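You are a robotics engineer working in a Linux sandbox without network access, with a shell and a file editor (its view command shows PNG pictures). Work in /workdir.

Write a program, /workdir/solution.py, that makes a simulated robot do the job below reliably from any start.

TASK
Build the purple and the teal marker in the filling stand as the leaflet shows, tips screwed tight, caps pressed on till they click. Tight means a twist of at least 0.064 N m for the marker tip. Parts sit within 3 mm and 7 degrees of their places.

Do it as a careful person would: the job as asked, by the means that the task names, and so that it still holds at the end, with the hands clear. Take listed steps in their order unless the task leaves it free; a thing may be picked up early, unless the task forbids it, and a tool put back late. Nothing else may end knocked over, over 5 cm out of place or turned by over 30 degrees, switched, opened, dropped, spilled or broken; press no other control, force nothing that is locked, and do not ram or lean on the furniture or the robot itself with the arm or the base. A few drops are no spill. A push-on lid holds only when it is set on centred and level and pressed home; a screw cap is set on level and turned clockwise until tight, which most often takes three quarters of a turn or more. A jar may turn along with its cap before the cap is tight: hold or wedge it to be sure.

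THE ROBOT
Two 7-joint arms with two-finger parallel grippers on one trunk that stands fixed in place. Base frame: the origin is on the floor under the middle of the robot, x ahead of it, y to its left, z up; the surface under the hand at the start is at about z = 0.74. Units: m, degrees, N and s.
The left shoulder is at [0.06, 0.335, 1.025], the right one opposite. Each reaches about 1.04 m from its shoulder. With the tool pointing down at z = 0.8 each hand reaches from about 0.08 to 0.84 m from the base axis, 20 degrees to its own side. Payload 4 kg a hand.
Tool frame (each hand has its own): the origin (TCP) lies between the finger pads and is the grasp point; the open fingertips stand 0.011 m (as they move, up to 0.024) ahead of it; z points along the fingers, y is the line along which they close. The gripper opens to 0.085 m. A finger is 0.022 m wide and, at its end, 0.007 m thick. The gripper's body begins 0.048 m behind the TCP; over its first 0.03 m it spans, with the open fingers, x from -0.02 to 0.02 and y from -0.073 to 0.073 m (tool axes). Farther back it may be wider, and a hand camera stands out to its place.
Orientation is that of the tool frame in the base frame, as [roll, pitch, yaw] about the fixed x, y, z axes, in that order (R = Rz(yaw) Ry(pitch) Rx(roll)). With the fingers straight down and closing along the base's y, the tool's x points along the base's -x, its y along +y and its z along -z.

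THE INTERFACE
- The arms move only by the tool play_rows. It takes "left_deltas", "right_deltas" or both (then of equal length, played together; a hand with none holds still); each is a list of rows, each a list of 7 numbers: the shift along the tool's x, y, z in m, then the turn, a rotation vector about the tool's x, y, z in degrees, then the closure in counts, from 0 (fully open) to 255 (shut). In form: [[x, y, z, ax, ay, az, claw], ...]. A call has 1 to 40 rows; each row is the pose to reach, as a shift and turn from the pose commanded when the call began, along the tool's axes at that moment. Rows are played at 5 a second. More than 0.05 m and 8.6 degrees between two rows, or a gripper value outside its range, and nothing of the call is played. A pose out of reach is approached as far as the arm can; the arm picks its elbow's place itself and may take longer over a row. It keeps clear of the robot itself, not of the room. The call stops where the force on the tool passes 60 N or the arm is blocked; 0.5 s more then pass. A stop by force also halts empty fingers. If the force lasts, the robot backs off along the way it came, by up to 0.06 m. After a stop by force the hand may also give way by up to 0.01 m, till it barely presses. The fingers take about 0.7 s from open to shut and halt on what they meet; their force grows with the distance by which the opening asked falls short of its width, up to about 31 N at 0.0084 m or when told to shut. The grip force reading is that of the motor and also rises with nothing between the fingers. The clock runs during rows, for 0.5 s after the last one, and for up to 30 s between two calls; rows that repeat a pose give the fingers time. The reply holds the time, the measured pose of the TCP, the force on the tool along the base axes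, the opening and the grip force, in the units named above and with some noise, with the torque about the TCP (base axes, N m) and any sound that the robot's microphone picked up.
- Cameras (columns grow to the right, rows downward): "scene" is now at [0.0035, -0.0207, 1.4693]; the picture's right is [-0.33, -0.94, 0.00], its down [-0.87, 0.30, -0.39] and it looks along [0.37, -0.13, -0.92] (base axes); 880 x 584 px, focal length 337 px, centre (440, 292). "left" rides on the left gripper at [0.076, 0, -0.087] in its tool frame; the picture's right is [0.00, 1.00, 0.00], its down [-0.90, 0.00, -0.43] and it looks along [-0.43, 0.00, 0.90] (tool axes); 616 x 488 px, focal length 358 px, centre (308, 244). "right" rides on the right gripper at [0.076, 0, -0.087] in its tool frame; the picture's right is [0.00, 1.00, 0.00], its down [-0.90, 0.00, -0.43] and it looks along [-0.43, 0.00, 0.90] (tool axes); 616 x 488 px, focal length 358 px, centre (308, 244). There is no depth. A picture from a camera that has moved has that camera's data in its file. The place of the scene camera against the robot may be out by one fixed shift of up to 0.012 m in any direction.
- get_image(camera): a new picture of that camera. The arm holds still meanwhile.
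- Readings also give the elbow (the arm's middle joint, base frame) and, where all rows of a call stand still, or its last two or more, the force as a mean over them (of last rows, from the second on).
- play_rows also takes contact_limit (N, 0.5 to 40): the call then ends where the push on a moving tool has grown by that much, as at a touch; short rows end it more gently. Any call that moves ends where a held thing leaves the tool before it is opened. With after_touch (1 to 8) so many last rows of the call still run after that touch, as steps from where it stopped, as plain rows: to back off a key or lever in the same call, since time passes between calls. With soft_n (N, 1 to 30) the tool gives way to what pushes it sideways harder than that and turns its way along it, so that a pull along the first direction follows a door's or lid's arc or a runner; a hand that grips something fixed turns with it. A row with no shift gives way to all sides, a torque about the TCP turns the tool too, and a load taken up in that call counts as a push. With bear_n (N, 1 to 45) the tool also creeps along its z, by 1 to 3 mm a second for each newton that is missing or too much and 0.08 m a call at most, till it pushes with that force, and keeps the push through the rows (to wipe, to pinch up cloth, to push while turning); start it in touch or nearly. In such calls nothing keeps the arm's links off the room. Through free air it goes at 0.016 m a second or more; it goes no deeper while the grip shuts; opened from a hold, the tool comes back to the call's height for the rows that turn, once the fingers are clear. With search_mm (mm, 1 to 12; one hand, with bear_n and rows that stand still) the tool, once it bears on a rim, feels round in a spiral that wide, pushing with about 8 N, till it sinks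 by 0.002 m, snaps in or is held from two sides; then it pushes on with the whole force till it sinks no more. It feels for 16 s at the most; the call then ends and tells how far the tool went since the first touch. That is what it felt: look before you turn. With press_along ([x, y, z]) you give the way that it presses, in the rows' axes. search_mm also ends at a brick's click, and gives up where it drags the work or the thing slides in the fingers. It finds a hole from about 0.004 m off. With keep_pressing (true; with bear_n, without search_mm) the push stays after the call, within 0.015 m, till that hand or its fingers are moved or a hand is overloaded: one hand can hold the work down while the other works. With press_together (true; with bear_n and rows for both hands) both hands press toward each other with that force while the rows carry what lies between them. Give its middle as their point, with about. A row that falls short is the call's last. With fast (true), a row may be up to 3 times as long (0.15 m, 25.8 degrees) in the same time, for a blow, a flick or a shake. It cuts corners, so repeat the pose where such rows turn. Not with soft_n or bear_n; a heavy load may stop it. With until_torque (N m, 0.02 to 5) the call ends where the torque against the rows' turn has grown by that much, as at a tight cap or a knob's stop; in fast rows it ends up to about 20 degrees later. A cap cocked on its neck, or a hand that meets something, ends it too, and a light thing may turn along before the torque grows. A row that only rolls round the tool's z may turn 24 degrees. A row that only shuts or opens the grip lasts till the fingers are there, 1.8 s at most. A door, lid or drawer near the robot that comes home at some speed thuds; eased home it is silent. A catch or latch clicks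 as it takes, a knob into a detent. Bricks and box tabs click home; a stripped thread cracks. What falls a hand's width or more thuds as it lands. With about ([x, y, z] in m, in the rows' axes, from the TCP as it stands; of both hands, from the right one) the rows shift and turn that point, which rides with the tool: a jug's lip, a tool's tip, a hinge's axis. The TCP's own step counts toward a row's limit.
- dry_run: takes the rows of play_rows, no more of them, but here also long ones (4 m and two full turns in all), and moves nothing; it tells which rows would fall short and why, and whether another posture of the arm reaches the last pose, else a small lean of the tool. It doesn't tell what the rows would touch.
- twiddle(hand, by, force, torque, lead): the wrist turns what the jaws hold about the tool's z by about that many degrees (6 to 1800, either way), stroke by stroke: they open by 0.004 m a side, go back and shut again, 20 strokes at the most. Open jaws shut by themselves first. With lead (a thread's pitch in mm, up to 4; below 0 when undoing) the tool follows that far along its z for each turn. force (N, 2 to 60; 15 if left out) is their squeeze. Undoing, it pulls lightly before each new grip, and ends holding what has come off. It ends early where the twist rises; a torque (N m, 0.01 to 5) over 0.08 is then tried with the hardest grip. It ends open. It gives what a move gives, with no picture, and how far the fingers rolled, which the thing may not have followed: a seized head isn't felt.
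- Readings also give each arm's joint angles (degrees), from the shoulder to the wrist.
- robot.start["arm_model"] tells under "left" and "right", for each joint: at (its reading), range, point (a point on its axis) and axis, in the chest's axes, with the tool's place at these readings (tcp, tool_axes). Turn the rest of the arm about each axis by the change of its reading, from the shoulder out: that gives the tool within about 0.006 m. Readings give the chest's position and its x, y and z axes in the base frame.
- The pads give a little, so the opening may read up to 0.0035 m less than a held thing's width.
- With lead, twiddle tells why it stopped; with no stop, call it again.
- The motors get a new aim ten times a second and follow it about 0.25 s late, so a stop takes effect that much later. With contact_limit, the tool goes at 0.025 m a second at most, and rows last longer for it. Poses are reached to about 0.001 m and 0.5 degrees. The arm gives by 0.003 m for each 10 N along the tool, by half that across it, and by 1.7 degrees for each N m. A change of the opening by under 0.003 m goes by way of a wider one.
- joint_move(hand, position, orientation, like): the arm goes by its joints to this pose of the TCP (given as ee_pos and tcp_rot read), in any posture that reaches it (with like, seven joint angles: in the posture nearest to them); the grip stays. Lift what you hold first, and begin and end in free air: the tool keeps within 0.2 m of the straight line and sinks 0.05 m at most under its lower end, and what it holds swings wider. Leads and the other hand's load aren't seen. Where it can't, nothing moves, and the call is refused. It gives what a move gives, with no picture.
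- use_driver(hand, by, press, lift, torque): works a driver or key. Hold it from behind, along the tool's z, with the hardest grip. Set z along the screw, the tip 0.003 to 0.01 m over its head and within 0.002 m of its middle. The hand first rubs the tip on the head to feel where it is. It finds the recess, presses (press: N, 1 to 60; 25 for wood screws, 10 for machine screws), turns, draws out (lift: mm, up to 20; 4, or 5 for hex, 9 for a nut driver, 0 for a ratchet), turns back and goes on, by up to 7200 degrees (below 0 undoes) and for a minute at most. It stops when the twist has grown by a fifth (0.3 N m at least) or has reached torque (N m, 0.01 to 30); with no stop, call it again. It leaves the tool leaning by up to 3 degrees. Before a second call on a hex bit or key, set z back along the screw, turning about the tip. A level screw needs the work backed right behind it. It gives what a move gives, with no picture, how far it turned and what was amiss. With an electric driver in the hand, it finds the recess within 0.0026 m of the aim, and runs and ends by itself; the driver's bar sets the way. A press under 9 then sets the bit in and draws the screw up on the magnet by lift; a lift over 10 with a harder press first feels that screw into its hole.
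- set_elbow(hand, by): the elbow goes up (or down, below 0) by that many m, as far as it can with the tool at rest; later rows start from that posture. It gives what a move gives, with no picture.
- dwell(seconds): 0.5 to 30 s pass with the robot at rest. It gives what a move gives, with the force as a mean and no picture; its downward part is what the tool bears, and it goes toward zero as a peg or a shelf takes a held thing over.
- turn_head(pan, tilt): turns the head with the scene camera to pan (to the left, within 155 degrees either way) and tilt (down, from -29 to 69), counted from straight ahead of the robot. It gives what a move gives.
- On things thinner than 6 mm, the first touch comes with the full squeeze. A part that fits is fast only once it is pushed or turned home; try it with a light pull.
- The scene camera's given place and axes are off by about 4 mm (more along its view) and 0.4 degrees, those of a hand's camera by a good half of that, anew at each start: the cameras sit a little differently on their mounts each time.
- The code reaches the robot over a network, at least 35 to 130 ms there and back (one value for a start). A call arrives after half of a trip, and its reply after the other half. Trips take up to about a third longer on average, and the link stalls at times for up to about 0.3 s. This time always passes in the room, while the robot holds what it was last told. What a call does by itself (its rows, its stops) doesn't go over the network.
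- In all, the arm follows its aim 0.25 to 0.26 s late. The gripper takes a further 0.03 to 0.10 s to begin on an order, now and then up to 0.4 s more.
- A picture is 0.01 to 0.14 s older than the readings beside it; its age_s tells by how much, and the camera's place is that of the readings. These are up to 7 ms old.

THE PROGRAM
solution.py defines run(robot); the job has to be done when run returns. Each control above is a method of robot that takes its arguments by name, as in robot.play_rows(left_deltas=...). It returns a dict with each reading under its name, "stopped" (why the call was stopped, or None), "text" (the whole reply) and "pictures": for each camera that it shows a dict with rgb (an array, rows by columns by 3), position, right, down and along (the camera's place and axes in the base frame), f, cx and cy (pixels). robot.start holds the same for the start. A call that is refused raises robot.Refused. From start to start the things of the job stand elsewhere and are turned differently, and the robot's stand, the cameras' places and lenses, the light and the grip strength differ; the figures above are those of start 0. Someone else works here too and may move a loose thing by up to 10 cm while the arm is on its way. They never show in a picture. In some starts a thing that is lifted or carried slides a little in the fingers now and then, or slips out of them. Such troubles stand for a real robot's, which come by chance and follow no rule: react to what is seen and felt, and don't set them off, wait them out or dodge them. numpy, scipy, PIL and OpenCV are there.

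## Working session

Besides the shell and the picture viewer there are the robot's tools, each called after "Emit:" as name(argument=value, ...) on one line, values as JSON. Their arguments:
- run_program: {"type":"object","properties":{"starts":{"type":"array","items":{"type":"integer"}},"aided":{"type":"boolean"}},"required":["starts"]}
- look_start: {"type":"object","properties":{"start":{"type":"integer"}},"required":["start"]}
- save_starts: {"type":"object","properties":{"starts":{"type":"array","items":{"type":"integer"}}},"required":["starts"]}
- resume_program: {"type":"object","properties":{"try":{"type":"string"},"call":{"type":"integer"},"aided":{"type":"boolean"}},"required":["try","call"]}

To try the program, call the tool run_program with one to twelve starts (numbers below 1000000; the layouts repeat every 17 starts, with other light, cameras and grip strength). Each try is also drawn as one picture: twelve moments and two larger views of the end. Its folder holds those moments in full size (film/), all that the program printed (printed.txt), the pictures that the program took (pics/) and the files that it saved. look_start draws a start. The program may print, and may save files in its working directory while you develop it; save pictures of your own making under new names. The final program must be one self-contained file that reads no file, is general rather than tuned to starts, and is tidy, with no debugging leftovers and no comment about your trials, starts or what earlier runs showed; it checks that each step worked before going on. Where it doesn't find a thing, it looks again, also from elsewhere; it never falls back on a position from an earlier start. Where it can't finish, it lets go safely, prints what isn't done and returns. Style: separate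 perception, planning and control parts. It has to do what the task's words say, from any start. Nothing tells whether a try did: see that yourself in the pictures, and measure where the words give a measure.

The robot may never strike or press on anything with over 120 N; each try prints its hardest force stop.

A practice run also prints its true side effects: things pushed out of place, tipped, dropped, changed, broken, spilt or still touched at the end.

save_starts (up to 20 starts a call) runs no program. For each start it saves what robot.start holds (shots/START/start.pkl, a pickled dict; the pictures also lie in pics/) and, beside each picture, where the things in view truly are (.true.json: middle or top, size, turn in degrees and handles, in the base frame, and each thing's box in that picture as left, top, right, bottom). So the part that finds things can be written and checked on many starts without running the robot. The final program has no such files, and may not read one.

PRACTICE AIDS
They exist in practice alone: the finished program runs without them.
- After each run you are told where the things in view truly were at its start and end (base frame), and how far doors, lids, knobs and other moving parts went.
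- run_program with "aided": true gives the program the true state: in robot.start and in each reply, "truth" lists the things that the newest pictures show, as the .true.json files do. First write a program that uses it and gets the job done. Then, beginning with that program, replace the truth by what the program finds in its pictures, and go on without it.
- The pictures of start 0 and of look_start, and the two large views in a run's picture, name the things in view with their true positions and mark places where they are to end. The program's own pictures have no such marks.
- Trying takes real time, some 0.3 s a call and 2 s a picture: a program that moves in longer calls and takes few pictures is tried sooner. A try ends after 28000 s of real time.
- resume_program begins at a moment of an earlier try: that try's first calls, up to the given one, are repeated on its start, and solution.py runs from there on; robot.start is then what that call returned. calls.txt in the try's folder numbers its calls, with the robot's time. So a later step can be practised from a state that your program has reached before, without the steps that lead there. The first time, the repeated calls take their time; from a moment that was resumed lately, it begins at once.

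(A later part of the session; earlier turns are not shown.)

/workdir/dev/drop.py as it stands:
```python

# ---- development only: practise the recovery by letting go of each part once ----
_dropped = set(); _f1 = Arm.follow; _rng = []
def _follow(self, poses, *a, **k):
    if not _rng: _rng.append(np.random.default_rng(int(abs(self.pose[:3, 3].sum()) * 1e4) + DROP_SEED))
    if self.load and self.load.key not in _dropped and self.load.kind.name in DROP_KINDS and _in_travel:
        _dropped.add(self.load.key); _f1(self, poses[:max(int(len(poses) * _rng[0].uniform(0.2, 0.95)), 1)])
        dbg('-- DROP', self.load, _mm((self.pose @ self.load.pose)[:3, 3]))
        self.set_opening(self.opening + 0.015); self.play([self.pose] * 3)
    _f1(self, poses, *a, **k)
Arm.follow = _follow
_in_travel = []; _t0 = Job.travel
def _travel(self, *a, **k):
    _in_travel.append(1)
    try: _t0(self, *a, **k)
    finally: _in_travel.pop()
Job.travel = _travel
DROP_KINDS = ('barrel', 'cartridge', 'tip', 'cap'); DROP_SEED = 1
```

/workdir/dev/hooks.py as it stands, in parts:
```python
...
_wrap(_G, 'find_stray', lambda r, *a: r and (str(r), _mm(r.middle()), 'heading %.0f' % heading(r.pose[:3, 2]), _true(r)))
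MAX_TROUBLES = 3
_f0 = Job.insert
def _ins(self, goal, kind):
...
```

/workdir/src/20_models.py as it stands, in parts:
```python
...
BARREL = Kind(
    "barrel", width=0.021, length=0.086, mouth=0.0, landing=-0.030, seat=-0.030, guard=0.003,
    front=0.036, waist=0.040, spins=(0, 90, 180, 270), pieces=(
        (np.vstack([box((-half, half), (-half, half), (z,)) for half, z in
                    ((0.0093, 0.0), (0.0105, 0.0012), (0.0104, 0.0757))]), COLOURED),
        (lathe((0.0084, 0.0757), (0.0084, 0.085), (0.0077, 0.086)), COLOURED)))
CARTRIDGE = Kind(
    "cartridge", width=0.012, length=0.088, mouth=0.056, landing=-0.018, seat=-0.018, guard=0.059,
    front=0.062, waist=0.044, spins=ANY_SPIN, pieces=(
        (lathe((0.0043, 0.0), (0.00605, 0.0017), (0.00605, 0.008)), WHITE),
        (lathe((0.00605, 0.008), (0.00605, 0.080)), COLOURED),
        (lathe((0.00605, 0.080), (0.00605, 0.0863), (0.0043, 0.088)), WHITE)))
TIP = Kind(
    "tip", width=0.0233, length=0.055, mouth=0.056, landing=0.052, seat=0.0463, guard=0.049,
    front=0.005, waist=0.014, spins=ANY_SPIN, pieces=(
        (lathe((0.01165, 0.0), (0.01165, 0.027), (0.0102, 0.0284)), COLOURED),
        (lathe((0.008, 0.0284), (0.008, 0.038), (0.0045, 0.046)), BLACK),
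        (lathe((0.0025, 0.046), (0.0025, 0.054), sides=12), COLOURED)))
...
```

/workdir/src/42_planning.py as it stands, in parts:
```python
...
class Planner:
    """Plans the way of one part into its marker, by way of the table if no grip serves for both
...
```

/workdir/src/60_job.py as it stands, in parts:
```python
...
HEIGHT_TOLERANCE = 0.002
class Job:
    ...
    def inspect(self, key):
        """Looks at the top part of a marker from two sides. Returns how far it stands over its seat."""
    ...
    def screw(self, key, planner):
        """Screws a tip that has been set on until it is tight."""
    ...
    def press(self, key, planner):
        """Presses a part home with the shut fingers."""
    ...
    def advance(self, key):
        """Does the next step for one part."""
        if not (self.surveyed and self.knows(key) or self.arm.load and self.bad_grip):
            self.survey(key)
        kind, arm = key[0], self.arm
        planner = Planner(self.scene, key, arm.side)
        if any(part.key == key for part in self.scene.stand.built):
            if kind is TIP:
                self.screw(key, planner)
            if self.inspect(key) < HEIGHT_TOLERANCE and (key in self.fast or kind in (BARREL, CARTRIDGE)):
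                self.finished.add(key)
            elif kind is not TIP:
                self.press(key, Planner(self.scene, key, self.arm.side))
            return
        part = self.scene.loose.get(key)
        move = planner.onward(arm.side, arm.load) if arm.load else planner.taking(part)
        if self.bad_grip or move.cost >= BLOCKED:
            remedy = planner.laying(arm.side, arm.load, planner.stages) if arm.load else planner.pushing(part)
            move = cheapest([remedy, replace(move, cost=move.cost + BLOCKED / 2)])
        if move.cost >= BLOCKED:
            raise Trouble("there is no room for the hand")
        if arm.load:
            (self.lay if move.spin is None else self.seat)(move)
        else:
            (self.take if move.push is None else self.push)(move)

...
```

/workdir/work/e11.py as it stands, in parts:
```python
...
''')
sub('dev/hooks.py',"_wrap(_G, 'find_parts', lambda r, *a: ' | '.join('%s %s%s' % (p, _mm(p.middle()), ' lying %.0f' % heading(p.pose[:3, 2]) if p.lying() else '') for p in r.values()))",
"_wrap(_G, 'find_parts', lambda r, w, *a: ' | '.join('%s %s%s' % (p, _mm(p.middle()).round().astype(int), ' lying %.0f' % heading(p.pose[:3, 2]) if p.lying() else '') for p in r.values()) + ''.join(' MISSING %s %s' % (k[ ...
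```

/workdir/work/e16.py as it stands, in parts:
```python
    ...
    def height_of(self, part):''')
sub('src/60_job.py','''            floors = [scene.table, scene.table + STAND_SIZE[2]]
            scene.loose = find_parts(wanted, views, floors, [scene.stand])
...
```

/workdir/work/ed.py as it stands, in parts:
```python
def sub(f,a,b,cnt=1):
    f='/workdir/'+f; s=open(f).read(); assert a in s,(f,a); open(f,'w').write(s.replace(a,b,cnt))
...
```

```bash
cd /workdir/work; cat t38.py; python t38.py 025_start3 025_start8 025_start9 025_start10 025_start11 025_start12; for r in 025_start3 025_start9 025_start11 025_start12 025_start8 025_start10; do echo $r; grep -h "twiddle" ../runs/$r/log.txt | cut -c1-460; done
```

```text
from lib import *
import sys,pickle
# when does the stand move?
for run in sys.argv[1:]:
    log=pickle.load(open(f'/workdir/runs/{run}/log.pkl','rb')); last=None; out=[]
    for i,(n,k,r) in enumerate(log):
        for t in r.get('truth',[]) or []:
            if t['name']=='filling stand':
                p=np.array([*np.array(t['centre'][:2])*1e3,t['yaw']])
                if last is not None and np.abs(wrap(p-last[1])).max()>1.5:
                    out.append('#%d-%d %s %s'%(last[0],i,wrap(p-last[1]).round(),sorted({log[j][0] if log[j][0]!='play_rows' else ('search' if 'search_mm' in log[j][1] else 'bear' if 'bear_n' in log[j][1] else 'rows') for j in range(last[0],i)}-{'get_image','set_elbow'})))
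                last=(i,p)
    E=np.array([[r['right_elbow'][1],r['left_elbow'][1]] for n,k,r in log[2:] if 'right_elbow' in r])
    print(run,'elbows %.2f %.2f'%(E[8:,0].min(),E[8:,1].max()),out)
025_start3 elbows -0.44 0.38 ["#467-468 [-4. -1. -8.] ['twiddle']"]
025_start8 elbows -0.46 0.44 []
025_start9 elbows -0.35 0.41 ["#577-578 [  0.   6. -10.] ['twiddle']"]
025_start10 elbows -0.38 0.40 []
025_start11 elbows -0.46 0.42 ["#613-614 [ 4.  3. -9.] ['twiddle']", "#735-736 [-4. -3. -7.] ['twiddle']"]
025_start12 elbows -0.40 0.40 ["#187-188 [-1. -2. -1.] ['dwell']", "#448-449 [ 0. -4. -8.] ['twiddle']"]
025_start3
  #467 twiddle t=798.2 l 0 {'hand': 'left', 'by': 1213.0512185160624, 'force': 10.0, 'torque': 0.12, 'lead': 2.0} [0.4957, 0.0944, 0.8542] [-179.2, 0.8, 132.0] F [-0.5, 0.0, 0.7] w 0.0353 J [-3, 49, -54, 92, 43, 61, 165] E [0.38, 0.35, 1.3]  ['fingers rolled: 920.0', 'strokes: 6']
  #468 twiddle t=822.6 l 0 {'hand': 'left', 'by': 293.05121851606236, 'force': 10.0, 'torque': 0.12, 'lead': 2.0} [0.4959, 0.0963, 0.8535] [-179.6, -0.7, -159.7] F [0.6, 0.2, 0.9] w 0.0353 J [5, 43, -38, 92, 30, 56, 107] E [0.34, 0.31, 1.33] the twist at the wrist rose to the torque asked for ['fingers rolled: 151.0', 'strokes: 3', 'stopped: the twist at the wrist rose to the torque asked for']
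  #545 twiddle t=1013.3 l 0 {'hand': 'left', 'by': 1263.5923279771887, 'force': 10.0, 'torque': 0.12, 'lead': 2.0} [0.5282, 0.023, 0.8536] [179.8, 0.6, 133.7] F [-0.4, 0.0, -0.2] w 0.0359 J [9, 53, -49, 77, 41, 67, 165] E [0.39, 0.28, 1.28]  ['fingers rolled: 910.0', 'strokes: 6']
  #546 twiddle t=1038.4 l 0 {'hand': 'left', 'by': 353.5923279771887, 'force': 10.0, 'torque': 0.12, 'lead': 2.0} [0.5273, 0.0229, 0.8532] [-179.7, 0.5, -166.5] F [-0.4, 0.0, 0.9] w 0.0359 J [15, 49, -36, 78, 30, 62, 112] E [0.37, 0.26, 1.3] the twist at the wrist rose to the torque asked for ['fingers rolled: 144.0', 'strokes: 3', 'stopped: the twist at the wrist rose to the torque asked for']
025_start9
  #577 twiddle t=963.6 l 0 {'hand': 'left', 'by': 1377.198796886102, 'force': 10.0, 'torque': 0.12, 'lead': 2.0} [0.4777, 0.0774, 0.856] [-180.0, -0.1, 128.2] F [-0.6, 0.4, 0.7] w 0.0353 J [0, 49, -54, 92, 43, 63, 165] E [0.37, 0.34, 1.31]  ['fingers rolled: 920.0', 'strokes: 6']
  #578 twiddle t=988.3 l 0 {'hand': 'left', 'by': 457.19879688610195, 'force': 10.0, 'torque': 0.12, 'lead': 2.0} [0.4777, 0.0776, 0.8551] [179.6, 0.1, -163.9] F [-1.0, -0.5, 0.3] w 0.0353 J [8, 42, -39, 93, 31, 56, 107] E [0.34, 0.3, 1.34] the twist at the wrist rose to the torque asked for ['fingers rolled: 150.0', 'strokes: 3', 'stopped: the twist at the wrist rose to the torque asked for']
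025_start11
  #613 twiddle t=1035.2 r 0 {'hand': 'right', 'by': 1218.2858344813906, 'force': 10.0, 'torque': 0.12, 'lead': 2.0} [0.523, 0.0259, 0.8543] [179.6, 0.4, -154.8] F [0.4, -0.1, 0.1] w 0.0353 J [57, 50, 39, 73, -32, 67, -170] E [0.25, -0.06, 1.29]  ['fingers rolled: 910.0', 'strokes: 6']
  #614 twiddle t=1068.2 r 0 {'hand': 'right', 'by': 308.28583448139057, 'force': 10.0, 'torque': 0.12, 'lead': 2.0} [0.5225, 0.0255, 0.8538] [-179.8, -0.3, 23.4] F [-1.0, 0.2, -0.6] w 0.035 J [35, 47, -5, 72, 4, 61, -17] E [0.31, -0.16, 1.31] the twist at the wrist rose to the torque asked for ['fingers rolled: 171.0', 'strokes: 4', 'stopped: the twist at the wrist rose to the torque asked for']
  #735 twiddle t=1324.0 r 0 {'hand': 'right', 'by': 1279.441900168604, 'force': 10.0, 'torque': 0.12, 'lead': 2.0} [0.4857, 0.0971, 0.8536] [179.9, 0.9, -139.6] F [-0.2, 0.2, -0.4] w 0.0347 J [61, 51, 33, 68, -28, 67, -167] E [0.23, -0.04, 1.29]  ['fingers rolled: 930.0', 'strokes: 6']
  #736 twiddle t=1348.4 r 0 {'hand': 'right', 'by': 349.441900168604, 'force': 10.0, 'torque': 0.12, 'lead': 2.0} [0.4855, 0.0959, 0.8536] [-179.1, 0.3, -57.3] F [0.0, -0.2, 0.5] w 0.0353 J [52, 49, 14, 68, -12, 63, -94] E [0.26, -0.09, 1.3] the twist at the wrist rose to the torque asked for ['fingers rolled: 143.0', 'strokes: 3', 'stopped: the twist at the wrist rose to the torque asked for']
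025_start12
  #448 twiddle t=782.7 r 0 {'hand': 'right', 'by': 1379.5188872578633, 'force': 10.0, 'torque': 0.12, 'lead': 2.0} [0.4661, 0.0881, 0.8554] [-179.7, 0.7, -141.6] F [0.3, 0.6, -0.5] w 0.0351 J [65, 50, 39, 74, -32, 66, -166] E [0.2, -0.03, 1.29]  ['fingers rolled: 910.0', 'strokes: 6']
  #449 twiddle t=807.7 r 0 {'hand': 'right', 'by': 469.5188872578633, 'force': 10.0, 'torque': 0.12, 'lead': 2.0} [0.4645, 0.0887, 0.8545] [-179.6, 0.1, -80.3] F [-0.7, 0.1, -0.9] w 0.0351 J [58, 48, 23, 73, -19, 63, -113] E [0.23, -0.07, 1.31] the twist at the wrist rose to the torque asked for ['fingers rolled: 144.0', 'strokes: 3', 'stopped: the twist at the wrist rose to the torque asked for']
025_start8
  #464 twiddle t=770.6 l 0 {'hand': 'left', 'by': 1380.1962137177225, 'force': 10.0, 'torque': 0.12, 'lead': 2.0} [0.5092, 0.013, 0.8549] [-180.0, -0.1, 131.5] F [-0.7, -0.2, 0.1] w 0.0356 J [10, 53, -50, 79, 42, 67, 164] E [0.39, 0.28, 1.28]  ['fingers rolled: 910.0', 'strokes: 6']
  #465 twiddle t=795.6 l 0 {'hand': 'left', 'by': 470.19621371772246, 'force': 10.0, 'torque': 0.12, 'lead': 2.0} [0.5083, 0.0128, 0.8542] [-179.6, -0.1, -170.2] F [-0.7, -0.6, -0.5] w 0.0353 J [15, 48, -38, 80, 31, 62, 113] E [0.36, 0.26, 1.31] the twist at the wrist rose to the torque asked for ['fingers rolled: 143.0', 'strokes: 3', 'stopped: the twist at the wrist rose to the torque asked for']
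  #650 twiddle t=1154.4 l 0 {'hand': 'left', 'by': 1347.3844996298278, 'force': 10.0, 'torque': 0.12, 'lead': 2.0} [0.4299, 0.0257, 0.8548] [179.9, 0.5, 110.3] F [0.1, 0.5, -0.4] w 0.0357 J [6, 50, -60, 95, 48, 63, 171] E [0.38, 0.31, 1.3]  ['fingers rolled: 930.0', 'strokes: 6']
  #651 twiddle t=1178.4 l 0 {'hand': 'left', 'by': 417.3844996298278, 'force': 10.0, 'torque': 0.12, 'lead': 2.0} [0.4302, 0.026, 0.8541] [-179.5, -0.1, -167.1] F [-0.1, 0.0, 0.0] w 0.0357 J [14, 42, -41, 95, 32, 55, 101] E [0.33, 0.27, 1.34] the twist at the wrist rose to the torque asked for ['fingers rolled: 143.0', 'strokes: 3', 'stopped: the twist at the wrist rose to the torque asked for']
025_start10
  #513 twiddle t=896.4 r 0 {'hand': 'right', 'by': 1360.818166802785, 'force': 10.0, 'torque': 0.12, 'lead': 2.0} [0.4532, 0.0625, 0.8542] [-179.2, 0.6, -147.9] F [0.7, 0.2, -0.3] w 0.0355 J [66, 47, 39, 80, -30, 63, -171] E [0.19, -0.05, 1.31]  ['fingers rolled: 920.0', 'strokes: 6']
  #514 twiddle t=921.1 r 0 {'hand': 'right', 'by': 440.8181668027851, 'force': 10.0, 'torque': 0.12, 'lead': 2.0} [0.4531, 0.062, 0.8535] [-179.6, -0.1, -81.6] F [-0.1, 0.1, -0.1] w 0.0359 J [57, 44, 22, 80, -17, 59, -114] E [0.22, -0.09, 1.33] the twist at the wrist rose to the torque asked for ['fingers rolled: 150.0', 'strokes: 3', 'stopped: the twist at the wrist rose to the torque asked for']
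  #609 twiddle t=1132.4 r 0 {'hand': 'right', 'by': 1254.1791926386102, 'force': 10.0, 'torque': 0.12, 'lead': 2.0} [0.5284, 0.0328, 0.8539] [180.0, 0.6, -145.8] F [0.5, -0.4, 1.6] w 0.0355 J [56, 51, 37, 71, -31, 67, -163] E [0.26, -0.06, 1.29]  ['fingers rolled: 890.0', 'strokes: 6']
  #610 twiddle t=1165.4 r 0 {'hand': 'right', 'by': 364.1791926386102, 'force': 10.0, 'torque': 0.12, 'lead': 2.0} [0.5283, 0.0329, 0.8535] [-179.6, -0.5, 10.7] F [-0.3, 0.2, -0.2] w 0.0359 J [37, 48, -1, 70, 1, 62, -28] E [0.31, -0.15, 1.31] the twist at the wrist rose to the torque asked for ['fingers rolled: 193.0', 'strokes: 4', 'stopped: the twist at the wrist rose to the torque asked for']
```

```bash
cd /workdir/work; python - <<'E'
from ed import *
sub('src/60_job.py','''            if kind is TIP:
                self.screw(key, planner)
            if self.inspect(key) < HEIGHT_TOLERANCE and (key in self.fast or kind in (BARREL, CARTRIDGE)):
                self.finished.add(key)
            elif kind is not TIP:
                self.press(key, Planner(self.scene, key, self.arm.side))
            return
''','''            if kind is TIP and key not in self.fast:
                self.screw(key, planner)
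            if self.inspect(key) < HEIGHT_TOLERANCE and (key in self.fast or kind in (BARREL, CARTRIDGE)):
                self.finished.add(key)
            elif kind is TIP:
                self.fast.discard(key)
            else:
                self.press(key, Planner(self.scene, key, self.arm.side))
            return
''')
sub('dev/hooks.py','MAX_TROUBLES = 3\n','')
E
echo "MAX_TROUBLES = 3" >> ../dev/drop.py; cd ..; work/build.sh dev/rec.py dev/hooks.py; cat src/30_pictures.py src/31_fitting.py
```

```text
2320 solution.py


# ======================================================================================
# Perception: pictures
# ======================================================================================

TABLE_CHROMA = np.array([0.09, 0.0])    # what the table is white-balanced to
COLOUR_THRESHOLD = 0.28


def chroma(rgb):
    """Green against magenta and red against blue, whatever the brightness."""
    r, g, b = np.moveaxis(np.log(rgb + 6), -1, 0)
    return np.stack([g - (r + b) / 2, r - b], -1)


def colour_score(rgb, colour):
    """About 0.6 on a part of that colour and under 0.2 on anything else."""
    r, g, b = np.moveaxis(rgb, -1, 0)
    if colour == "teal":
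        excess = np.minimum(g, 1.1 * b) - r
    else:
        excess = 1.1 * (np.minimum(b, 1.6 * r) - g - np.maximum(r - b, 0))
    return excess / (np.maximum(np.maximum(r, g), b) + 10)


def hull(pixels):
    return cv2.convexHull(pixels.astype(np.float32))[:, 0]


def fill(image, polygon, value):
    cv2.fillConvexPoly(image, np.round(polygon * 16).astype(np.int32), value, shift=4)


def disc(radius):
    return cv2.getStructuringElement(cv2.MORPH_ELLIPSE, (2 * radius + 1,) * 2)


def grown(mask, radius):
    return cv2.dilate(mask.astype(np.uint8), disc(radius)) > 0


def outside_by(polygon, pixels):
    """How far each pixel lies outside a convex polygon; below zero inside."""
    sides = np.roll(polygon, -1, 0) - polygon
    normals = np.c_[sides[:, 1], -sides[:, 0]] / (np.linalg.norm(sides, axis=1)[:, None] + 1e-9)
    return (pixels @ normals.T - np.sum(normals * polygon, 1)).max(1)


class Camera:
    """What is learnt about a hand camera: its colour cast and how it sits on its mount."""

    def __init__(self, picture, tool):
        pose = shift(*picture["position"])
        pose[:3, :3] = np.column_stack([picture[axis] for axis in ("right", "down", "along")])
        self.mount = inverse(tool) @ pose
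        self.mount[:3, :3] = Rotation.from_matrix(self.mount[:3, :3]).as_matrix()
        self.gains = np.ones(3, np.float32)
        self.edge_bias = 0.3
        self.calibrated = False
        view = View(picture, self, tool)
        pixels = view.project(lattice((0.25, 0.75), (-0.4, 0.4), (NOMINAL_TABLE,) * 2, 0.01))
        upper = view.contains(pixels) & (pixels[:, 1] < view.centre[1] + 40)
        green, red = np.median(chroma(view.sample(pixels[None, upper])[0]), 0) - TABLE_CHROMA
        self.gains = np.exp([-red / 2, -green, red / 2]).astype(np.float32)


class View:
    """One picture, with the pose, the opening and the load of the hand that took it."""

    def __init__(self, picture, camera, tool, opening=FULL_OPENING, load=None):
        self.camera, self.tool, self.opening, self.load = camera, tool, opening, load
        self.rgb = np.asarray(picture["rgb"], np.float32) * camera.gains
        self.size = np.array(self.rgb.shape[1::-1])
        self.focal = picture["f"]
        self.centre = np.array([picture["cx"], picture["cy"]]) - 0.5

    @property
    def pose(self):
        return self.tool @ self.camera.mount

    def holds(self, thing):
        return bool(self.load) and isinstance(thing, Part) and thing.key == self.load.key

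    def distance(self, point):
        return np.linalg.norm(point - self.pose[:3, 3])

    def project(self, points):
        local = transform(inverse(self.pose), points)
        return self.centre + self.focal * local[..., :2] / np.maximum(local[..., 2:], 0.02)

    def at_height(self, pixel, height):
        """Where the ray through a pixel meets a level plane."""
        ray = self.pose[:3, :3] @ np.append((pixel - self.centre) / self.focal, 1.0)
        return self.pose[:3, 3] + ray * (height - self.pose[2, 3]) / min(ray[2], -0.05)

    def contains(self, pixels, margin=3):
        return np.all((pixels >= margin) & (pixels <= self.size - 1 - margin), axis=-1)

    def shows(self, pixels, margin=3):
        """Whether each pixel lies in the picture and clear of the hand."""
        return self.contains(pixels, margin) & (self.sample(pixels[None], self.fingers.view(np.uint8))[0] == 0)

    def sample(self, pixels, image=None):
        pixels = pixels.astype(np.float32)
        return cv2.remap(self.rgb if image is None else image, pixels[..., 0], pixels[..., 1],
                         cv2.INTER_LINEAR, borderMode=cv2.BORDER_REPLICATE)

    @cached_property
    def fingers(self):
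        """The pixels that the hand and its load may cover."""
        solids = [box(*ranges) for ranges in finger_boxes(self.opening)]
        if self.load:
            solids += self.load.solids()
        mask = np.zeros(self.rgb.shape[:2], np.uint8)
        for corners in solids:
            fill(mask, hull(self.project(transform(self.tool, corners))), 1)
        return grown(mask, 6)

    @cached_property
    def colours(self):
        smooth = cv2.GaussianBlur(self.rgb, (0, 0), 0.7)
        return {colour: colour_score(smooth, colour) > COLOUR_THRESHOLD for colour in COLOURS}

    @cached_property
    def contours(self):
        """For each pixel, a vector of length up to one that tells how clear an edge runs through
        it. Its angle is twice that of the edge's normal."""
        smooth = cv2.GaussianBlur(self.rgb, (0, 0), 0.8)
        slopes = (cv2.Sobel(smooth, -1, 1, 0) + 1j * cv2.Sobel(smooth, -1, 0, 1)) / (smooth + 40)
        doubled = np.sum(slopes ** 2, -1) / (np.sum(np.abs(slopes) ** 2, -1) + 0.8 ** 2)
        return np.dstack([doubled.real, doubled.imag]).astype(np.float32)

    @cached_property
    def tint(self):
        return chroma(cv2.GaussianBlur(self.rgb, (0, 0), 1.2)) - TABLE_CHROMA

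    @cached_property
    def table(self):
        """The pixels that show bare table."""
        other = np.any(np.abs(self.tint) > (0.04, 0.28), axis=-1) | self.fingers
        return grown(~grown(other, 4), 4)

    @cached_property
    def dark(self):
        """The pixels that are clearly darker than the table."""
        brightness = self.rgb.sum(-1)
        return brightness < 0.8 * np.median(brightness[self.table | ~self.table.any()])

    @cached_property
    def wood(self):
        """The pixels that show a wooden block or board."""
        other = (self.tint[..., 1] < 0.35) | (self.tint[..., 0] > 0.1) | self.fingers
        return grown(~grown(other, 4), 4)


# ======================================================================================
# Perception: fitting the models to pictures
# ======================================================================================

class Silhouette:
    """A convex piece of a thing as one view shows it."""

    def __init__(self, view, thing, piece):
        pixels = view.project(piece.corners)
        order = cv2.convexHull(pixels.astype(np.float32), returnPoints=False)[:, 0]
        self.thing, self.colour, self.shade = thing, piece.colour, piece.shade
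        self.coloured = piece.shade == COLOURED
        self.corners, self.polygon, self.buried = piece.corners[order], pixels[order], piece.buried
        self.distance = view.distance(piece.corners.mean(0))

    def near(self, low, high):
        return np.all(self.polygon.max(0) > low) and np.all(self.polygon.min(0) < high)

    def outline(self, spacing=2.5):
        """Points along the outline, and the outward directions there in the picture."""
        sides = np.roll(self.polygon, -1, 0) - self.polygon
        lengths = np.linalg.norm(sides, axis=1) + 1e-9
        ends = np.cumsum(lengths)
        marks = np.arange(spacing / 2, ends[-1], max(spacing, ends[-1] / 150))
        side = np.searchsorted(ends, marks)
        share = (1 - (ends[side] - marks) / lengths[side])[:, None]
        points = (1 - share) * self.corners[side] + share * np.roll(self.corners, -1, 0)[side]
        return points, np.c_[sides[side, 1], -sides[side, 0]] / lengths[side, None]


def silhouettes(view, things):
    """The pieces of the things, from far to near."""
    pieces = [Silhouette(view, thing, piece) for thing in things for piece in thing.pieces()]
    return sorted(pieces, key=lambda piece: -piece.distance)


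def covered(view, things, margin):
    """The pixels that the things take up, and those near them."""
    mask = np.zeros(view.rgb.shape[:2], np.uint8)
    for piece in silhouettes(view, things):
        fill(mask, piece.polygon, 1)
    return grown(mask, margin)


def find_edges(view, pixels, normals, colour, reach):
    """Looks along each normal for the place where the colour ends, to a fraction of a pixel.
    Returns the distances to those places and whether each one was found."""
    offsets = np.arange(-reach - 3, reach + 3.01, 0.5)
    profiles = view.sample(pixels[:, None] + offsets[None, :, None] * normals[:, None])
    score = np.clip(colour_score(profiles, colour), 0, 0.6)
    drop = (score[:, :-12] + score[:, 2:-10] + score[:, 4:-8]
            - score[:, 8:-4] - score[:, 10:-2] - score[:, 12:])
    best = np.argmax(drop - 0.3 * np.abs(offsets[6:-6]) / reach, 1)
    row = np.arange(len(pixels))
    window = profiles[row[:, None], best[:, None] + np.arange(13)]
    inner, outer = window[:, :3].mean(1), window[:, -3:].mean(1)
    found = ((colour_score(inner, colour) > COLOUR_THRESHOLD + 0.03)
             & (colour_score(outer, colour) < COLOUR_THRESHOLD - 0.03) & (drop[row, best] > 0.55))
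    contrast = inner - outer
    cover = (np.einsum("nkc,nc->nk", window - outer[:, None], contrast)
             / (np.sum(contrast ** 2, 1)[:, None] + 1e-6))
    return offsets[best + 6] + (np.clip(cover[:, 2:11], -0.1, 1.1).sum(1) - 4.5) / 2, found


def find_contours(view, pixels, normals, reach):
    """Like find_edges, but for the sharpest change of any kind: a glancing view of a glossy part
    shows reflections in place of its colour."""
    offsets = np.arange(-reach - 1, reach + 1.01, 0.5)
    along = np.array([-1.0, 0.0, 1.0])[:, None, None, None] * (normals[:, ::-1] * [1, -1])[:, None]
    profiles = np.log(40 + np.mean([
        view.sample(pixels[:, None] + offsets[None, :, None] * normals[:, None] + step)
        for step in along], 0))
    change = np.linalg.norm(profiles[:, 3:] - profiles[:, :-3], axis=-1)
    middles = offsets[:-3] + 0.75
    best = 1 + np.argmax((change * (1 - 0.4 * np.abs(middles) / reach))[:, 1:-1], 1)
    before, peak, after = change[np.arange(len(pixels))[:, None], best[:, None] + (-1, 0, 1)].T
    fraction = np.clip((after - before) / np.maximum(4 * peak - 2 * (before + after), 1e-6), -1, 1)
    return middles[best] + fraction / 2, (peak > 0.1) & (peak >= np.maximum(before, after) - 0.01)


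def outlines(view, things, others, sharp):
    """For each piece of the things: the points of its outline that the view can show, and the
    directions there that lead out of the colour. Plain pieces count only against a colour,
    unless any sharp edge will do."""
    pieces = silhouettes(view, [*things, *others])
    for piece in pieces:
        if piece.thing not in things or not piece.near(0, view.size):
            continue
        points, normals = piece.outline()
        pixels = view.project(points)
        clear = view.contains(pixels, 5) if view.holds(piece.thing) else view.shows(pixels, 5)
        clear &= points[:, 2] > piece.buried + 0.001
        on_colour = np.zeros(len(points), bool)
        for other in pieces:
            if other is piece or not other.near(pixels.min(0) - 3, pixels.max(0) + 3):
                continue
            outside = outside_by(other.polygon, pixels + 1.5 * normals)
            same = other.coloured and other.colour == piece.colour
            if same and not piece.coloured and other.distance > piece.distance:
                on_colour |= outside < -1.5
            elif other.distance < piece.distance or (same and not sharp):
                clear &= outside > 1.5
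        if not piece.coloured:
            clear, normals = clear & (on_colour | sharp), -normals
        if clear.any():
            yield piece, points[clear], normals[clear]


class Edges:
    """The edges of some things in one view, paired with points of their models."""

    def __init__(self, view, things, others, reach, sharp):
        self.view, self.sharp, self.expected, self.groups = view, sharp, 0, []
        for piece, points, normals in outlines(view, things, others, sharp):
            pixels = view.project(points)
            offsets, found = (find_contours(view, pixels, normals, reach) if sharp
                              else find_edges(view, pixels, normals, piece.colour, reach))
            self.expected += len(points)
            self.groups.append((things.index(piece.thing),
                                transform(inverse(piece.thing.pose), points[found]),
                                (pixels + offsets[:, None] * normals)[found], normals[found]))

    def errors(self, things):
        return np.concatenate([np.zeros(0)] + [
            np.sum((self.view.project(transform(things[index].pose, points)) - pixels) * normals, 1)
            for index, points, pixels, normals in self.groups
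        ]) - (0.0 if self.sharp else self.view.camera.edge_bias)


@dataclass(eq=False)
class Fit:
    things: list
    matched: np.ndarray     # for each view, how many edge points lie on the fitted outline
    expected: np.ndarray    # and how many should

    @property
    def thing(self):
        return self.things[-1]

    def share(self):
        return self.matched.sum() / max(self.expected.sum(), 30)

    def good(self):
        return self.share() >= 0.42 and np.all(self.matched + 10 >= 0.25 * self.expected)


def fit_edges(model, count, views, others=(), reaches=(8, 4, 2), sharp=(), start=0.0):
    """Fits model(values) -> things to the views. The values count in standard deviations.
    Each round looks so many pixels far: first for where the colour ends, then for sharp edges."""
    def residuals(trial):
        things = model(trial)
        errors = np.concatenate([edge.errors(things) for edge in edges])
        return np.r_[np.sign(errors) * slack * np.sqrt(np.log1p((errors / slack) ** 2)), trial]

    values = np.zeros(count) + start
    for index, reach in enumerate((*reaches, *sharp)):
        edges = [Edges(view, model(values), others, reach, index >= len(reaches)) for view in views]
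        slack = reach / 4
        values = least_squares(residuals, values, method="lm", max_nfev=30 * count, ftol=1e-4).x
    things = model(values)
    matched = [np.sum(np.abs(edge.errors(things)) < 0.7 * reach) for edge in edges]
    return Fit(things, np.array(matched), np.array([edge.expected for edge in edges]))


def nudge(frame, values, spread):
    """A small motion along and about the axes of a frame, as a motion in the base frame."""
    amounts = values * np.array(spread)
    return frame @ shift(*amounts[:3]) @ turn(*amounts[3:]) @ inverse(frame)


def refine(thing, views, others, spread, frame=None, **options):
    """Fits one thing. The spread tells how far it may be off along and about the frame's axes."""
    frame = shift(*thing.middle()) if frame is None else frame
    return fit_edges(lambda values: [thing.at(nudge(frame, values, spread) @ thing.pose)],
                     6, views, others, **options)


ON_THE_LEVEL = (0.01, 0.01, 0.0, 0.0, 0.0, 10.0)


def refine_resting(part, views, others, **options):
    """Fits a part that stays on its floor. An upright round one has no turn to be seen."""
    turns = part.lying() or part.kind is BARREL
    return refine(part, views, others, (*ON_THE_LEVEL[:5], ON_THE_LEVEL[5] * turns), **options)


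class Overlap:
    """How well one view shows a thing's pieces of a colour where they should be."""

    def __init__(self, view, thing, colour, others=()):
        pieces = silhouettes(view, [thing, *others])
        own = [piece for piece in pieces if piece.thing is thing and piece.colour == colour]
        pixels = np.vstack([piece.polygon for piece in own])
        low = np.maximum(pixels.min(0).astype(int) - 8, 0)
        high = np.minimum(pixels.max(0).astype(int) + 10, view.size)
        self.area = self.score = self.filled = self.on_table = 0.0
        self.seen = False
        if np.any(high - low < 10):
            return
        window = np.s_[low[1]:high[1], low[0]:high[0]]
        labels = np.zeros((high - low)[::-1], np.uint8)
        explained = np.zeros_like(labels)
        for piece in pieces:
            if piece in own:
                fill(labels, piece.polygon - low, piece.shade)
            elif piece.near(low, high):
                fill(labels, piece.polygon - low, HIDDEN)
                fill(explained, piece.polygon - low, int(piece.coloured and piece.colour == colour))
        labels[(explained > 0) & (labels == COLOURED)] = HIDDEN
        labels[view.fingers[window]] = HIDDEN
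        inside, white, black, hidden = (labels == shade for shade in (COLOURED, WHITE, BLACK, HIDDEN))
        body = inside | white | black
        self.area = inside.sum()
        whole = max(cv2.contourArea(piece.polygon.astype(np.float32)) for piece in own)
        self.seen = body.sum() > max(0.4 * whole, 60)
        if not self.seen:
            return
        coloured, table = view.colours[colour][window], view.table[window]
        around = grown(body, 8) & ~body
        hits = np.sum(inside & coloured) + np.sum((white | black & view.dark[window]) & ~coloured & ~table)
        self.filled = hits / body.sum()
        self.score = hits / (body.sum() + np.sum(coloured & around & ~grown(hidden, 2)))
        self.on_table = np.mean(table[around])
        self.centroid = np.argwhere(inside if inside.any() else body).mean(0)[::-1] + low


def agreement(thing, colour, views, others=()):
    """The overlap score over all views that see the thing, from 0 to 1, with the worst quarter
    left out (something may stand in front). It takes two views."""
    overlaps = [Overlap(view, thing, colour, others) for view in views]
    scores = sorted(overlap.score for overlap in overlaps if overlap.seen)
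    return np.mean(scores[len(scores) // 4:]) if len(scores) > 1 else 0.0


def calibrate(camera, stand, views, others, known_height):
    """Finds how the camera sits on its mount from views of the stand's two patches."""
    def model(values):
        camera.mount = start @ nudge(np.eye(4), values[6:12], (0.003,) * 3 + (0.3,) * 3)
        camera.edge_bias = 0.3 + 0.1 * values[12]
        spread = (0.01, 0.01, 0.0 if known_height else 0.003, 0.0, 0.0, 5.0)
        return [stand.at(nudge(shift(*stand.middle()), values[:6], spread) @ stand.pose)]

    start = camera.mount
    fit = fit_edges(model, 13, views, others, reaches=(12, 6, 3, 2))
    seen = fit.expected > 30
    camera.calibrated = bool(seen.sum() > 2 and np.all(fit.matched[seen] > fit.expected[seen] / 2))
    if not camera.calibrated:
        camera.mount = start
    return fit.thing
```

Emit:
run_program(starts=[1003,1004,1005,1006,1007,1008], aided=false)

```text
start 1003: the program ran to its end; ended at 724 s after 354 calls; force stops 0; side effects: none; picture: runs/026_start1003/film.png
truly, at the start (base frame, m): filling stand middle [0.428, 0.077, 0.759], turned 178.0 degrees; marker barrel middle [0.472, -0.018, 0.751], turned -82.0 degrees; ink cartridge middle [0.66, -0.006, 0.79], turned -69.0 degrees; marker barrel middle [0.54, -0.123, 0.751], turned -102.0 degrees; ink cartridge middle [0.64, 0.047, 0.79], turned -69.0 degrees; marker tip middle [0.696, -0.085, 0.767], turned -105.0 degrees; marker cap middle [0.619, -0.081, 0.756], turned -79.0 degrees; marker tip middle [0.731, 0.064, 0.767], turned 117.0 degrees; marker cap middle [0.641, -0.256, 0.756], turned 163.0 degrees; communion board middle [0.55, 0.295, 0.752], turned -90.0 degrees; communion cup middle [0.68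, 0.185, 0.759], turned -90.0 degrees; communion cup middle [0.675, 0.25, 0.759], turned -90.0 degrees; cartridge block middle [0.65, 0.021, 0.754], turned -69.0 degrees; communion cup middle [0.68, 0.315, 0.759], turned -90.0 degrees
truly, at the end (base frame, m): filling stand middle [0.427, 0.081, 0.759], turned 172.0 degrees; marker barrel middle [0.466, 0.075, 0.791], turned -8.0 degrees; marker barrel middle [0.387, 0.086, 0.791], turned 172.0 degrees; marker tip middle [0.466, 0.075, 0.852], turned -143.0 degrees; marker cap middle [0.466, 0.075, 0.869], turned -27.0 degrees; marker tip middle [0.387, 0.086, 0.852], turned 20.0 degrees; marker cap middle [0.387, 0.086, 0.869], turned -130.0 degrees; communion board middle [0.55, 0.295, 0.752], turned -90.0 degrees; flask cap middle [0.515, 0.485, 0.748], turned 90.0 degrees
Both markers are built.

start 1004: the program ran to its end; ended at 700 s after 322 calls; force stops 0; side effects: none; picture: runs/026_start1004/film.png
truly, at the start (base frame, m): filling stand middle [0.456, 0.106, 0.759], turned 5.0 degrees; marker barrel middle [0.52, -0.045, 0.751], turned -107.0 degrees; ink cartridge middle [0.652, 0.016, 0.79], turned -94.0 degrees; marker barrel middle [0.558, -0.172, 0.751], turned -127.0 degrees; ink cartridge middle [0.656, 0.072, 0.79], turned -94.0 degrees; marker tip middle [0.509, 0.013, 0.767], turned 67.0 degrees; marker cap middle [0.692, -0.092, 0.756], turned 74.0 degrees; marker tip middle [0.379, -0.078, 0.767], turned 112.0 degrees; marker cap middle [0.738, -0.05, 0.756], turned 130.0 degrees; communion board middle [0.55, 0.295, 0.752], turned -90.0 degrees; communion cup middle [0.68, 0.185, 0.759], turned -90.0 degrees; communion cup middle [0.675, 0.25,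 0.759], turned -90.0 degrees; communion cup middle [0.68, 0.315, 0.759], turned -90.0 degrees; cartridge block middle [0.654, 0.044, 0.754], turned -94.0 degrees; communion cup middle [0.675, 0.38, 0.759], turned -90.0 degrees; brass cross middle [0.69, 0.445, 0.792], turned -90.0 degrees
truly, at the end (base frame, m): filling stand middle [0.455, 0.106, 0.759], turned 5.0 degrees; marker barrel middle [0.415, 0.103, 0.791], turned 5.0 degrees; ink cartridge middle [0.415, 0.103, 0.804], turned -100.0 degrees; marker barrel middle [0.495, 0.11, 0.791], turned 6.0 degrees; ink cartridge middle [0.496, 0.11, 0.804], turned -161.0 degrees; marker tip middle [0.415, 0.103, 0.852], turned 71.0 degrees; marker cap middle [0.415, 0.103, 0.869], turned 80.0 degrees; marker tip middle [0.495, 0.11, 0.852], turned 72.0 degrees; marker cap middle [0.495, 0.11, 0.869], turned 135.0 degrees; communion board middle [0.55, 0.295, 0.752], turned -90.0 degrees; flask cap middle [0.515, 0.485, 0.748], turned 90.0 degrees
Both markers are built.

start 1005: the program ran to its end; ended at 761 s after 365 calls; force stops 0; side effects: none; picture: runs/026_start1005/film.png
truly, at the start (base frame, m): filling stand middle [0.504, 0.04, 0.759], turned -6.0 degrees; marker barrel middle [0.526, -0.044, 0.751], turned -81.0 degrees; ink cartridge middle [0.681, 0.06, 0.79], turned -88.0 degrees; marker barrel middle [0.46, -0.121, 0.751], turned -82.0 degrees; ink cartridge middle [0.679, 0.116, 0.79], turned -88.0 degrees; marker tip middle [0.656, -0.111, 0.767], turned -176.0 degrees; marker cap middle [0.639, -0.239, 0.756], turned -171.0 degrees; marker tip middle [0.571, -0.143, 0.767], turned -4.0 degrees; marker cap middle [0.647, -0.042, 0.756], turned -36.0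 degrees; communion board middle [0.55, 0.295, 0.752], turned -90.0 degrees; communion cup middle [0.68, 0.185, 0.759], turned -90.0 degrees; communion cup middle [0.675, 0.25, 0.759], turned -90.0 degrees; cartridge block middle [0.68, 0.088, 0.754], turned -88.0 degrees; communion cup middle [0.68, 0.315, 0.759], turned -90.0 degrees; communion cup middle [0.675, 0.38, 0.759], turned -90.0 degrees; brass cross middle [0.69, 0.445, 0.792], turned -90.0 degrees
truly, at the end (base frame, m): filling stand middle [0.503, 0.04, 0.759], turned -6.0 degrees; marker barrel middle [0.464, 0.044, 0.791], turned -6.0 degrees; ink cartridge middle [0.464, 0.044, 0.804], turned -163.0 degrees; marker barrel middle [0.543, 0.036, 0.791], turned -6.0 degrees; ink cartridge middle [0.544, 0.036, 0.804], turned -73.0 degrees; marker tip middle [0.464, 0.044, 0.852], turned -165.0 degrees; marker cap middle [0.464, 0.044, 0.869], turned -132.0 degrees; marker tip middle [0.543, 0.036, 0.852], turned 4.0 degrees; marker cap middle [0.543, 0.036, 0.869], turned -72.0 degrees; communion board middle [0.55, 0.295, 0.752], turned -90.0 degrees; flask cap middle [0.515, 0.485, 0.748], turned 90.0 degrees
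Both markers are built.

start 1006: the program ran to its end; ended at 736 s after 370 calls; force stops 0; side effects: none; picture: runs/026_start1006/film.png
truly, at the start (base frame, m): filling stand middle [0.516, 0.061, 0.759], turned -58.0 degrees; marker barrel middle [0.635, -0.074, 0.751], turned -83.0 degrees; ink cartridge middle [0.686, 0.054, 0.79], turned -69.0 degrees; marker barrel middle [0.61, -0.158, 0.751], turned -123.0 degrees; ink cartridge middle [0.666, 0.106, 0.79], turned -69.0 degrees; marker tip middle [0.449, -0.095, 0.767], turned -88.0 degrees; marker cap middle [0.765, -0.093, 0.756], turned 100.0 degrees; marker tip middle [0.56, -0.067, 0.767], turned 158.0 degrees; marker cap middle [0.659, -0.251, 0.756], turned 55.0 degrees; communion board middle [0.6, 0.295, 0.752], turned -90.0 degrees; cartridge block middle [0.676, 0.08, 0.754], turned -69.0 degrees; communion cup middle [0.73, 0.185, 0.759], turned -90.0 degrees; communion cup middle [0.725, 0.25, 0.759], turned -90.0 degrees
truly, at the end (base frame, m): filling stand middle [0.516, 0.06, 0.759], turned -58.0 degrees; marker barrel middle [0.495, 0.094, 0.791], turned -59.0 degrees; marker barrel middle [0.537, 0.026, 0.791], turned 33.0 degrees; marker tip middle [0.495, 0.094, 0.852], turned -72.0 degrees; marker cap middle [0.495, 0.094, 0.869], turned 42.0 degrees; marker tip middle [0.537, 0.026, 0.852], turned 146.0 degrees; marker cap middle [0.537, 0.026, 0.869], turned 87.0 degrees; communion board middle [0.6, 0.295, 0.752], turned -90.0 degrees; flask cap middle [0.565, 0.485, 0.748], turned 90.0 degrees
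Both markers are built.

start 1007: the program ran to its end; ended at 989 s after 501 calls; force stops 0; side effects: none; picture: runs/026_start1007/film.png
truly, at the start (base frame, m): filling stand middle [0.51, 0.057, 0.759], turned -102.0 degrees; marker barrel middle [0.467, -0.067, 0.751], turned -92.0 degrees; ink cartridge middle [0.634, -0.051, 0.79], turned -93.0 degrees; marker barrel middle [0.557, -0.12, 0.751], turned -109.0 degrees; ink cartridge middle [0.637, 0.005, 0.79], turned -93.0 degrees; marker tip middle [0.674, -0.218, 0.767], turned -133.0 degrees; marker cap middle [0.365, -0.103, 0.756], turned -14.0 degrees; marker tip middle [0.547, -0.18, 0.767], turned 73.0 degrees; marker cap middle [0.714, -0.06, 0.756], turned 129.0 degrees; communion board middle [0.55, 0.295, 0.752], turned -90.0 degrees; cartridge block middle [0.635, -0.023, 0.754], turned -93.0 degrees; communion cup middle [0.68, 0.185, 0.759], turned -90.0 degrees; communion cup middle [0.675, 0.25, 0.759], turned -90.0 degrees; communion cup middle [0.68, 0.315, 0.759], turned -90.0 degrees
truly, at the end (base frame, m): filling stand middle [0.51, 0.057, 0.759], turned -102.0 degrees; marker barrel middle [0.519, 0.096, 0.791], turned -102.0 degrees; ink cartridge middle [0.519, 0.097, 0.804], turned 54.0 degrees; marker barrel middle [0.502, 0.018, 0.791], turned -12.0 degrees; ink cartridge middle [0.502, 0.018, 0.804], turned -1.0 degrees; marker tip middle [0.519, 0.096, 0.852], turned -72.0 degrees; marker cap middle [0.519, 0.096, 0.869], turned 124.0 degrees; marker tip middle [0.502, 0.018, 0.852], turned 32.0 degrees; marker cap middle [0.502, 0.018, 0.869], turned -153.0 degrees; communion board middle [0.55, 0.295, 0.752], turned -90.0 degrees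; flask cap middle [0.515, 0.485, 0.748], turned 90.0 degrees
purple tip: it slipped out of the fingers
teal tip: it slipped out of the fingers
teal tip: it slipped out of the fingers
Both markers are built.

start 1008: the program ran to its end; ended at 736 s after 372 calls; force stops 0; side effects: none; picture: runs/026_start1008/film.png
truly, at the start (base frame, m): filling stand middle [0.53, 0.051, 0.759], turned 102.0 degrees; marker barrel middle [0.532, -0.06, 0.751], turned -94.0 degrees; ink cartridge middle [0.637, -0.025, 0.79], turned -89.0 degrees; marker barrel middle [0.637, -0.146, 0.751], turned -83.0 degrees; ink cartridge middle [0.636, 0.031, 0.79], turned -89.0 degrees; marker tip middle [0.678, 0.136, 0.767], turned -54.0 degrees; marker cap middle [0.709, -0.007, 0.756], turned 38.0 degrees; marker tip middle [0.503, -0.123, 0.767], turned -35.0 degrees; marker cap middle [0.496, -0.176, 0.756], turned 10.0 degrees; communion board middle [0.55, 0.295, 0.752], turned -90.0 degrees; communion cup middle [0.68, 0.185, 0.759], turned -90.0 degrees; cartridge block middle [0.636, 0.003, 0.754], turned -89.0 degrees; communion cup middle [0.675, 0.25, 0.759], turned -90.0 degrees
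truly, at the end (base frame, m): filling stand middle [0.53, 0.051, 0.759], turned 102.0 degrees; marker barrel middle [0.538, 0.012, 0.791], turned 12.0 degrees; ink cartridge middle [0.538, 0.012, 0.804], turned -103.0 degrees; marker barrel middle [0.522, 0.09, 0.791], turned 12.0 degrees; ink cartridge middle [0.522, 0.09, 0.804], turned -121.0 degrees; marker tip middle [0.538, 0.012, 0.852], turned -57.0 degrees; marker cap middle [0.538, 0.012, 0.869], turned -40.0 degrees; marker tip middle [0.522, 0.09, 0.852], turned -24.0 degrees; marker cap middle [0.522, 0.09, 0.869], turned 7.0 degrees; communion board middle [0.55, 0.295, 0.752], turned -90.0 degrees; flask cap middle [0.515, 0.485, 0.748], turned 90.0 degrees
teal barrel: it is not where it was
Both markers are built.
```

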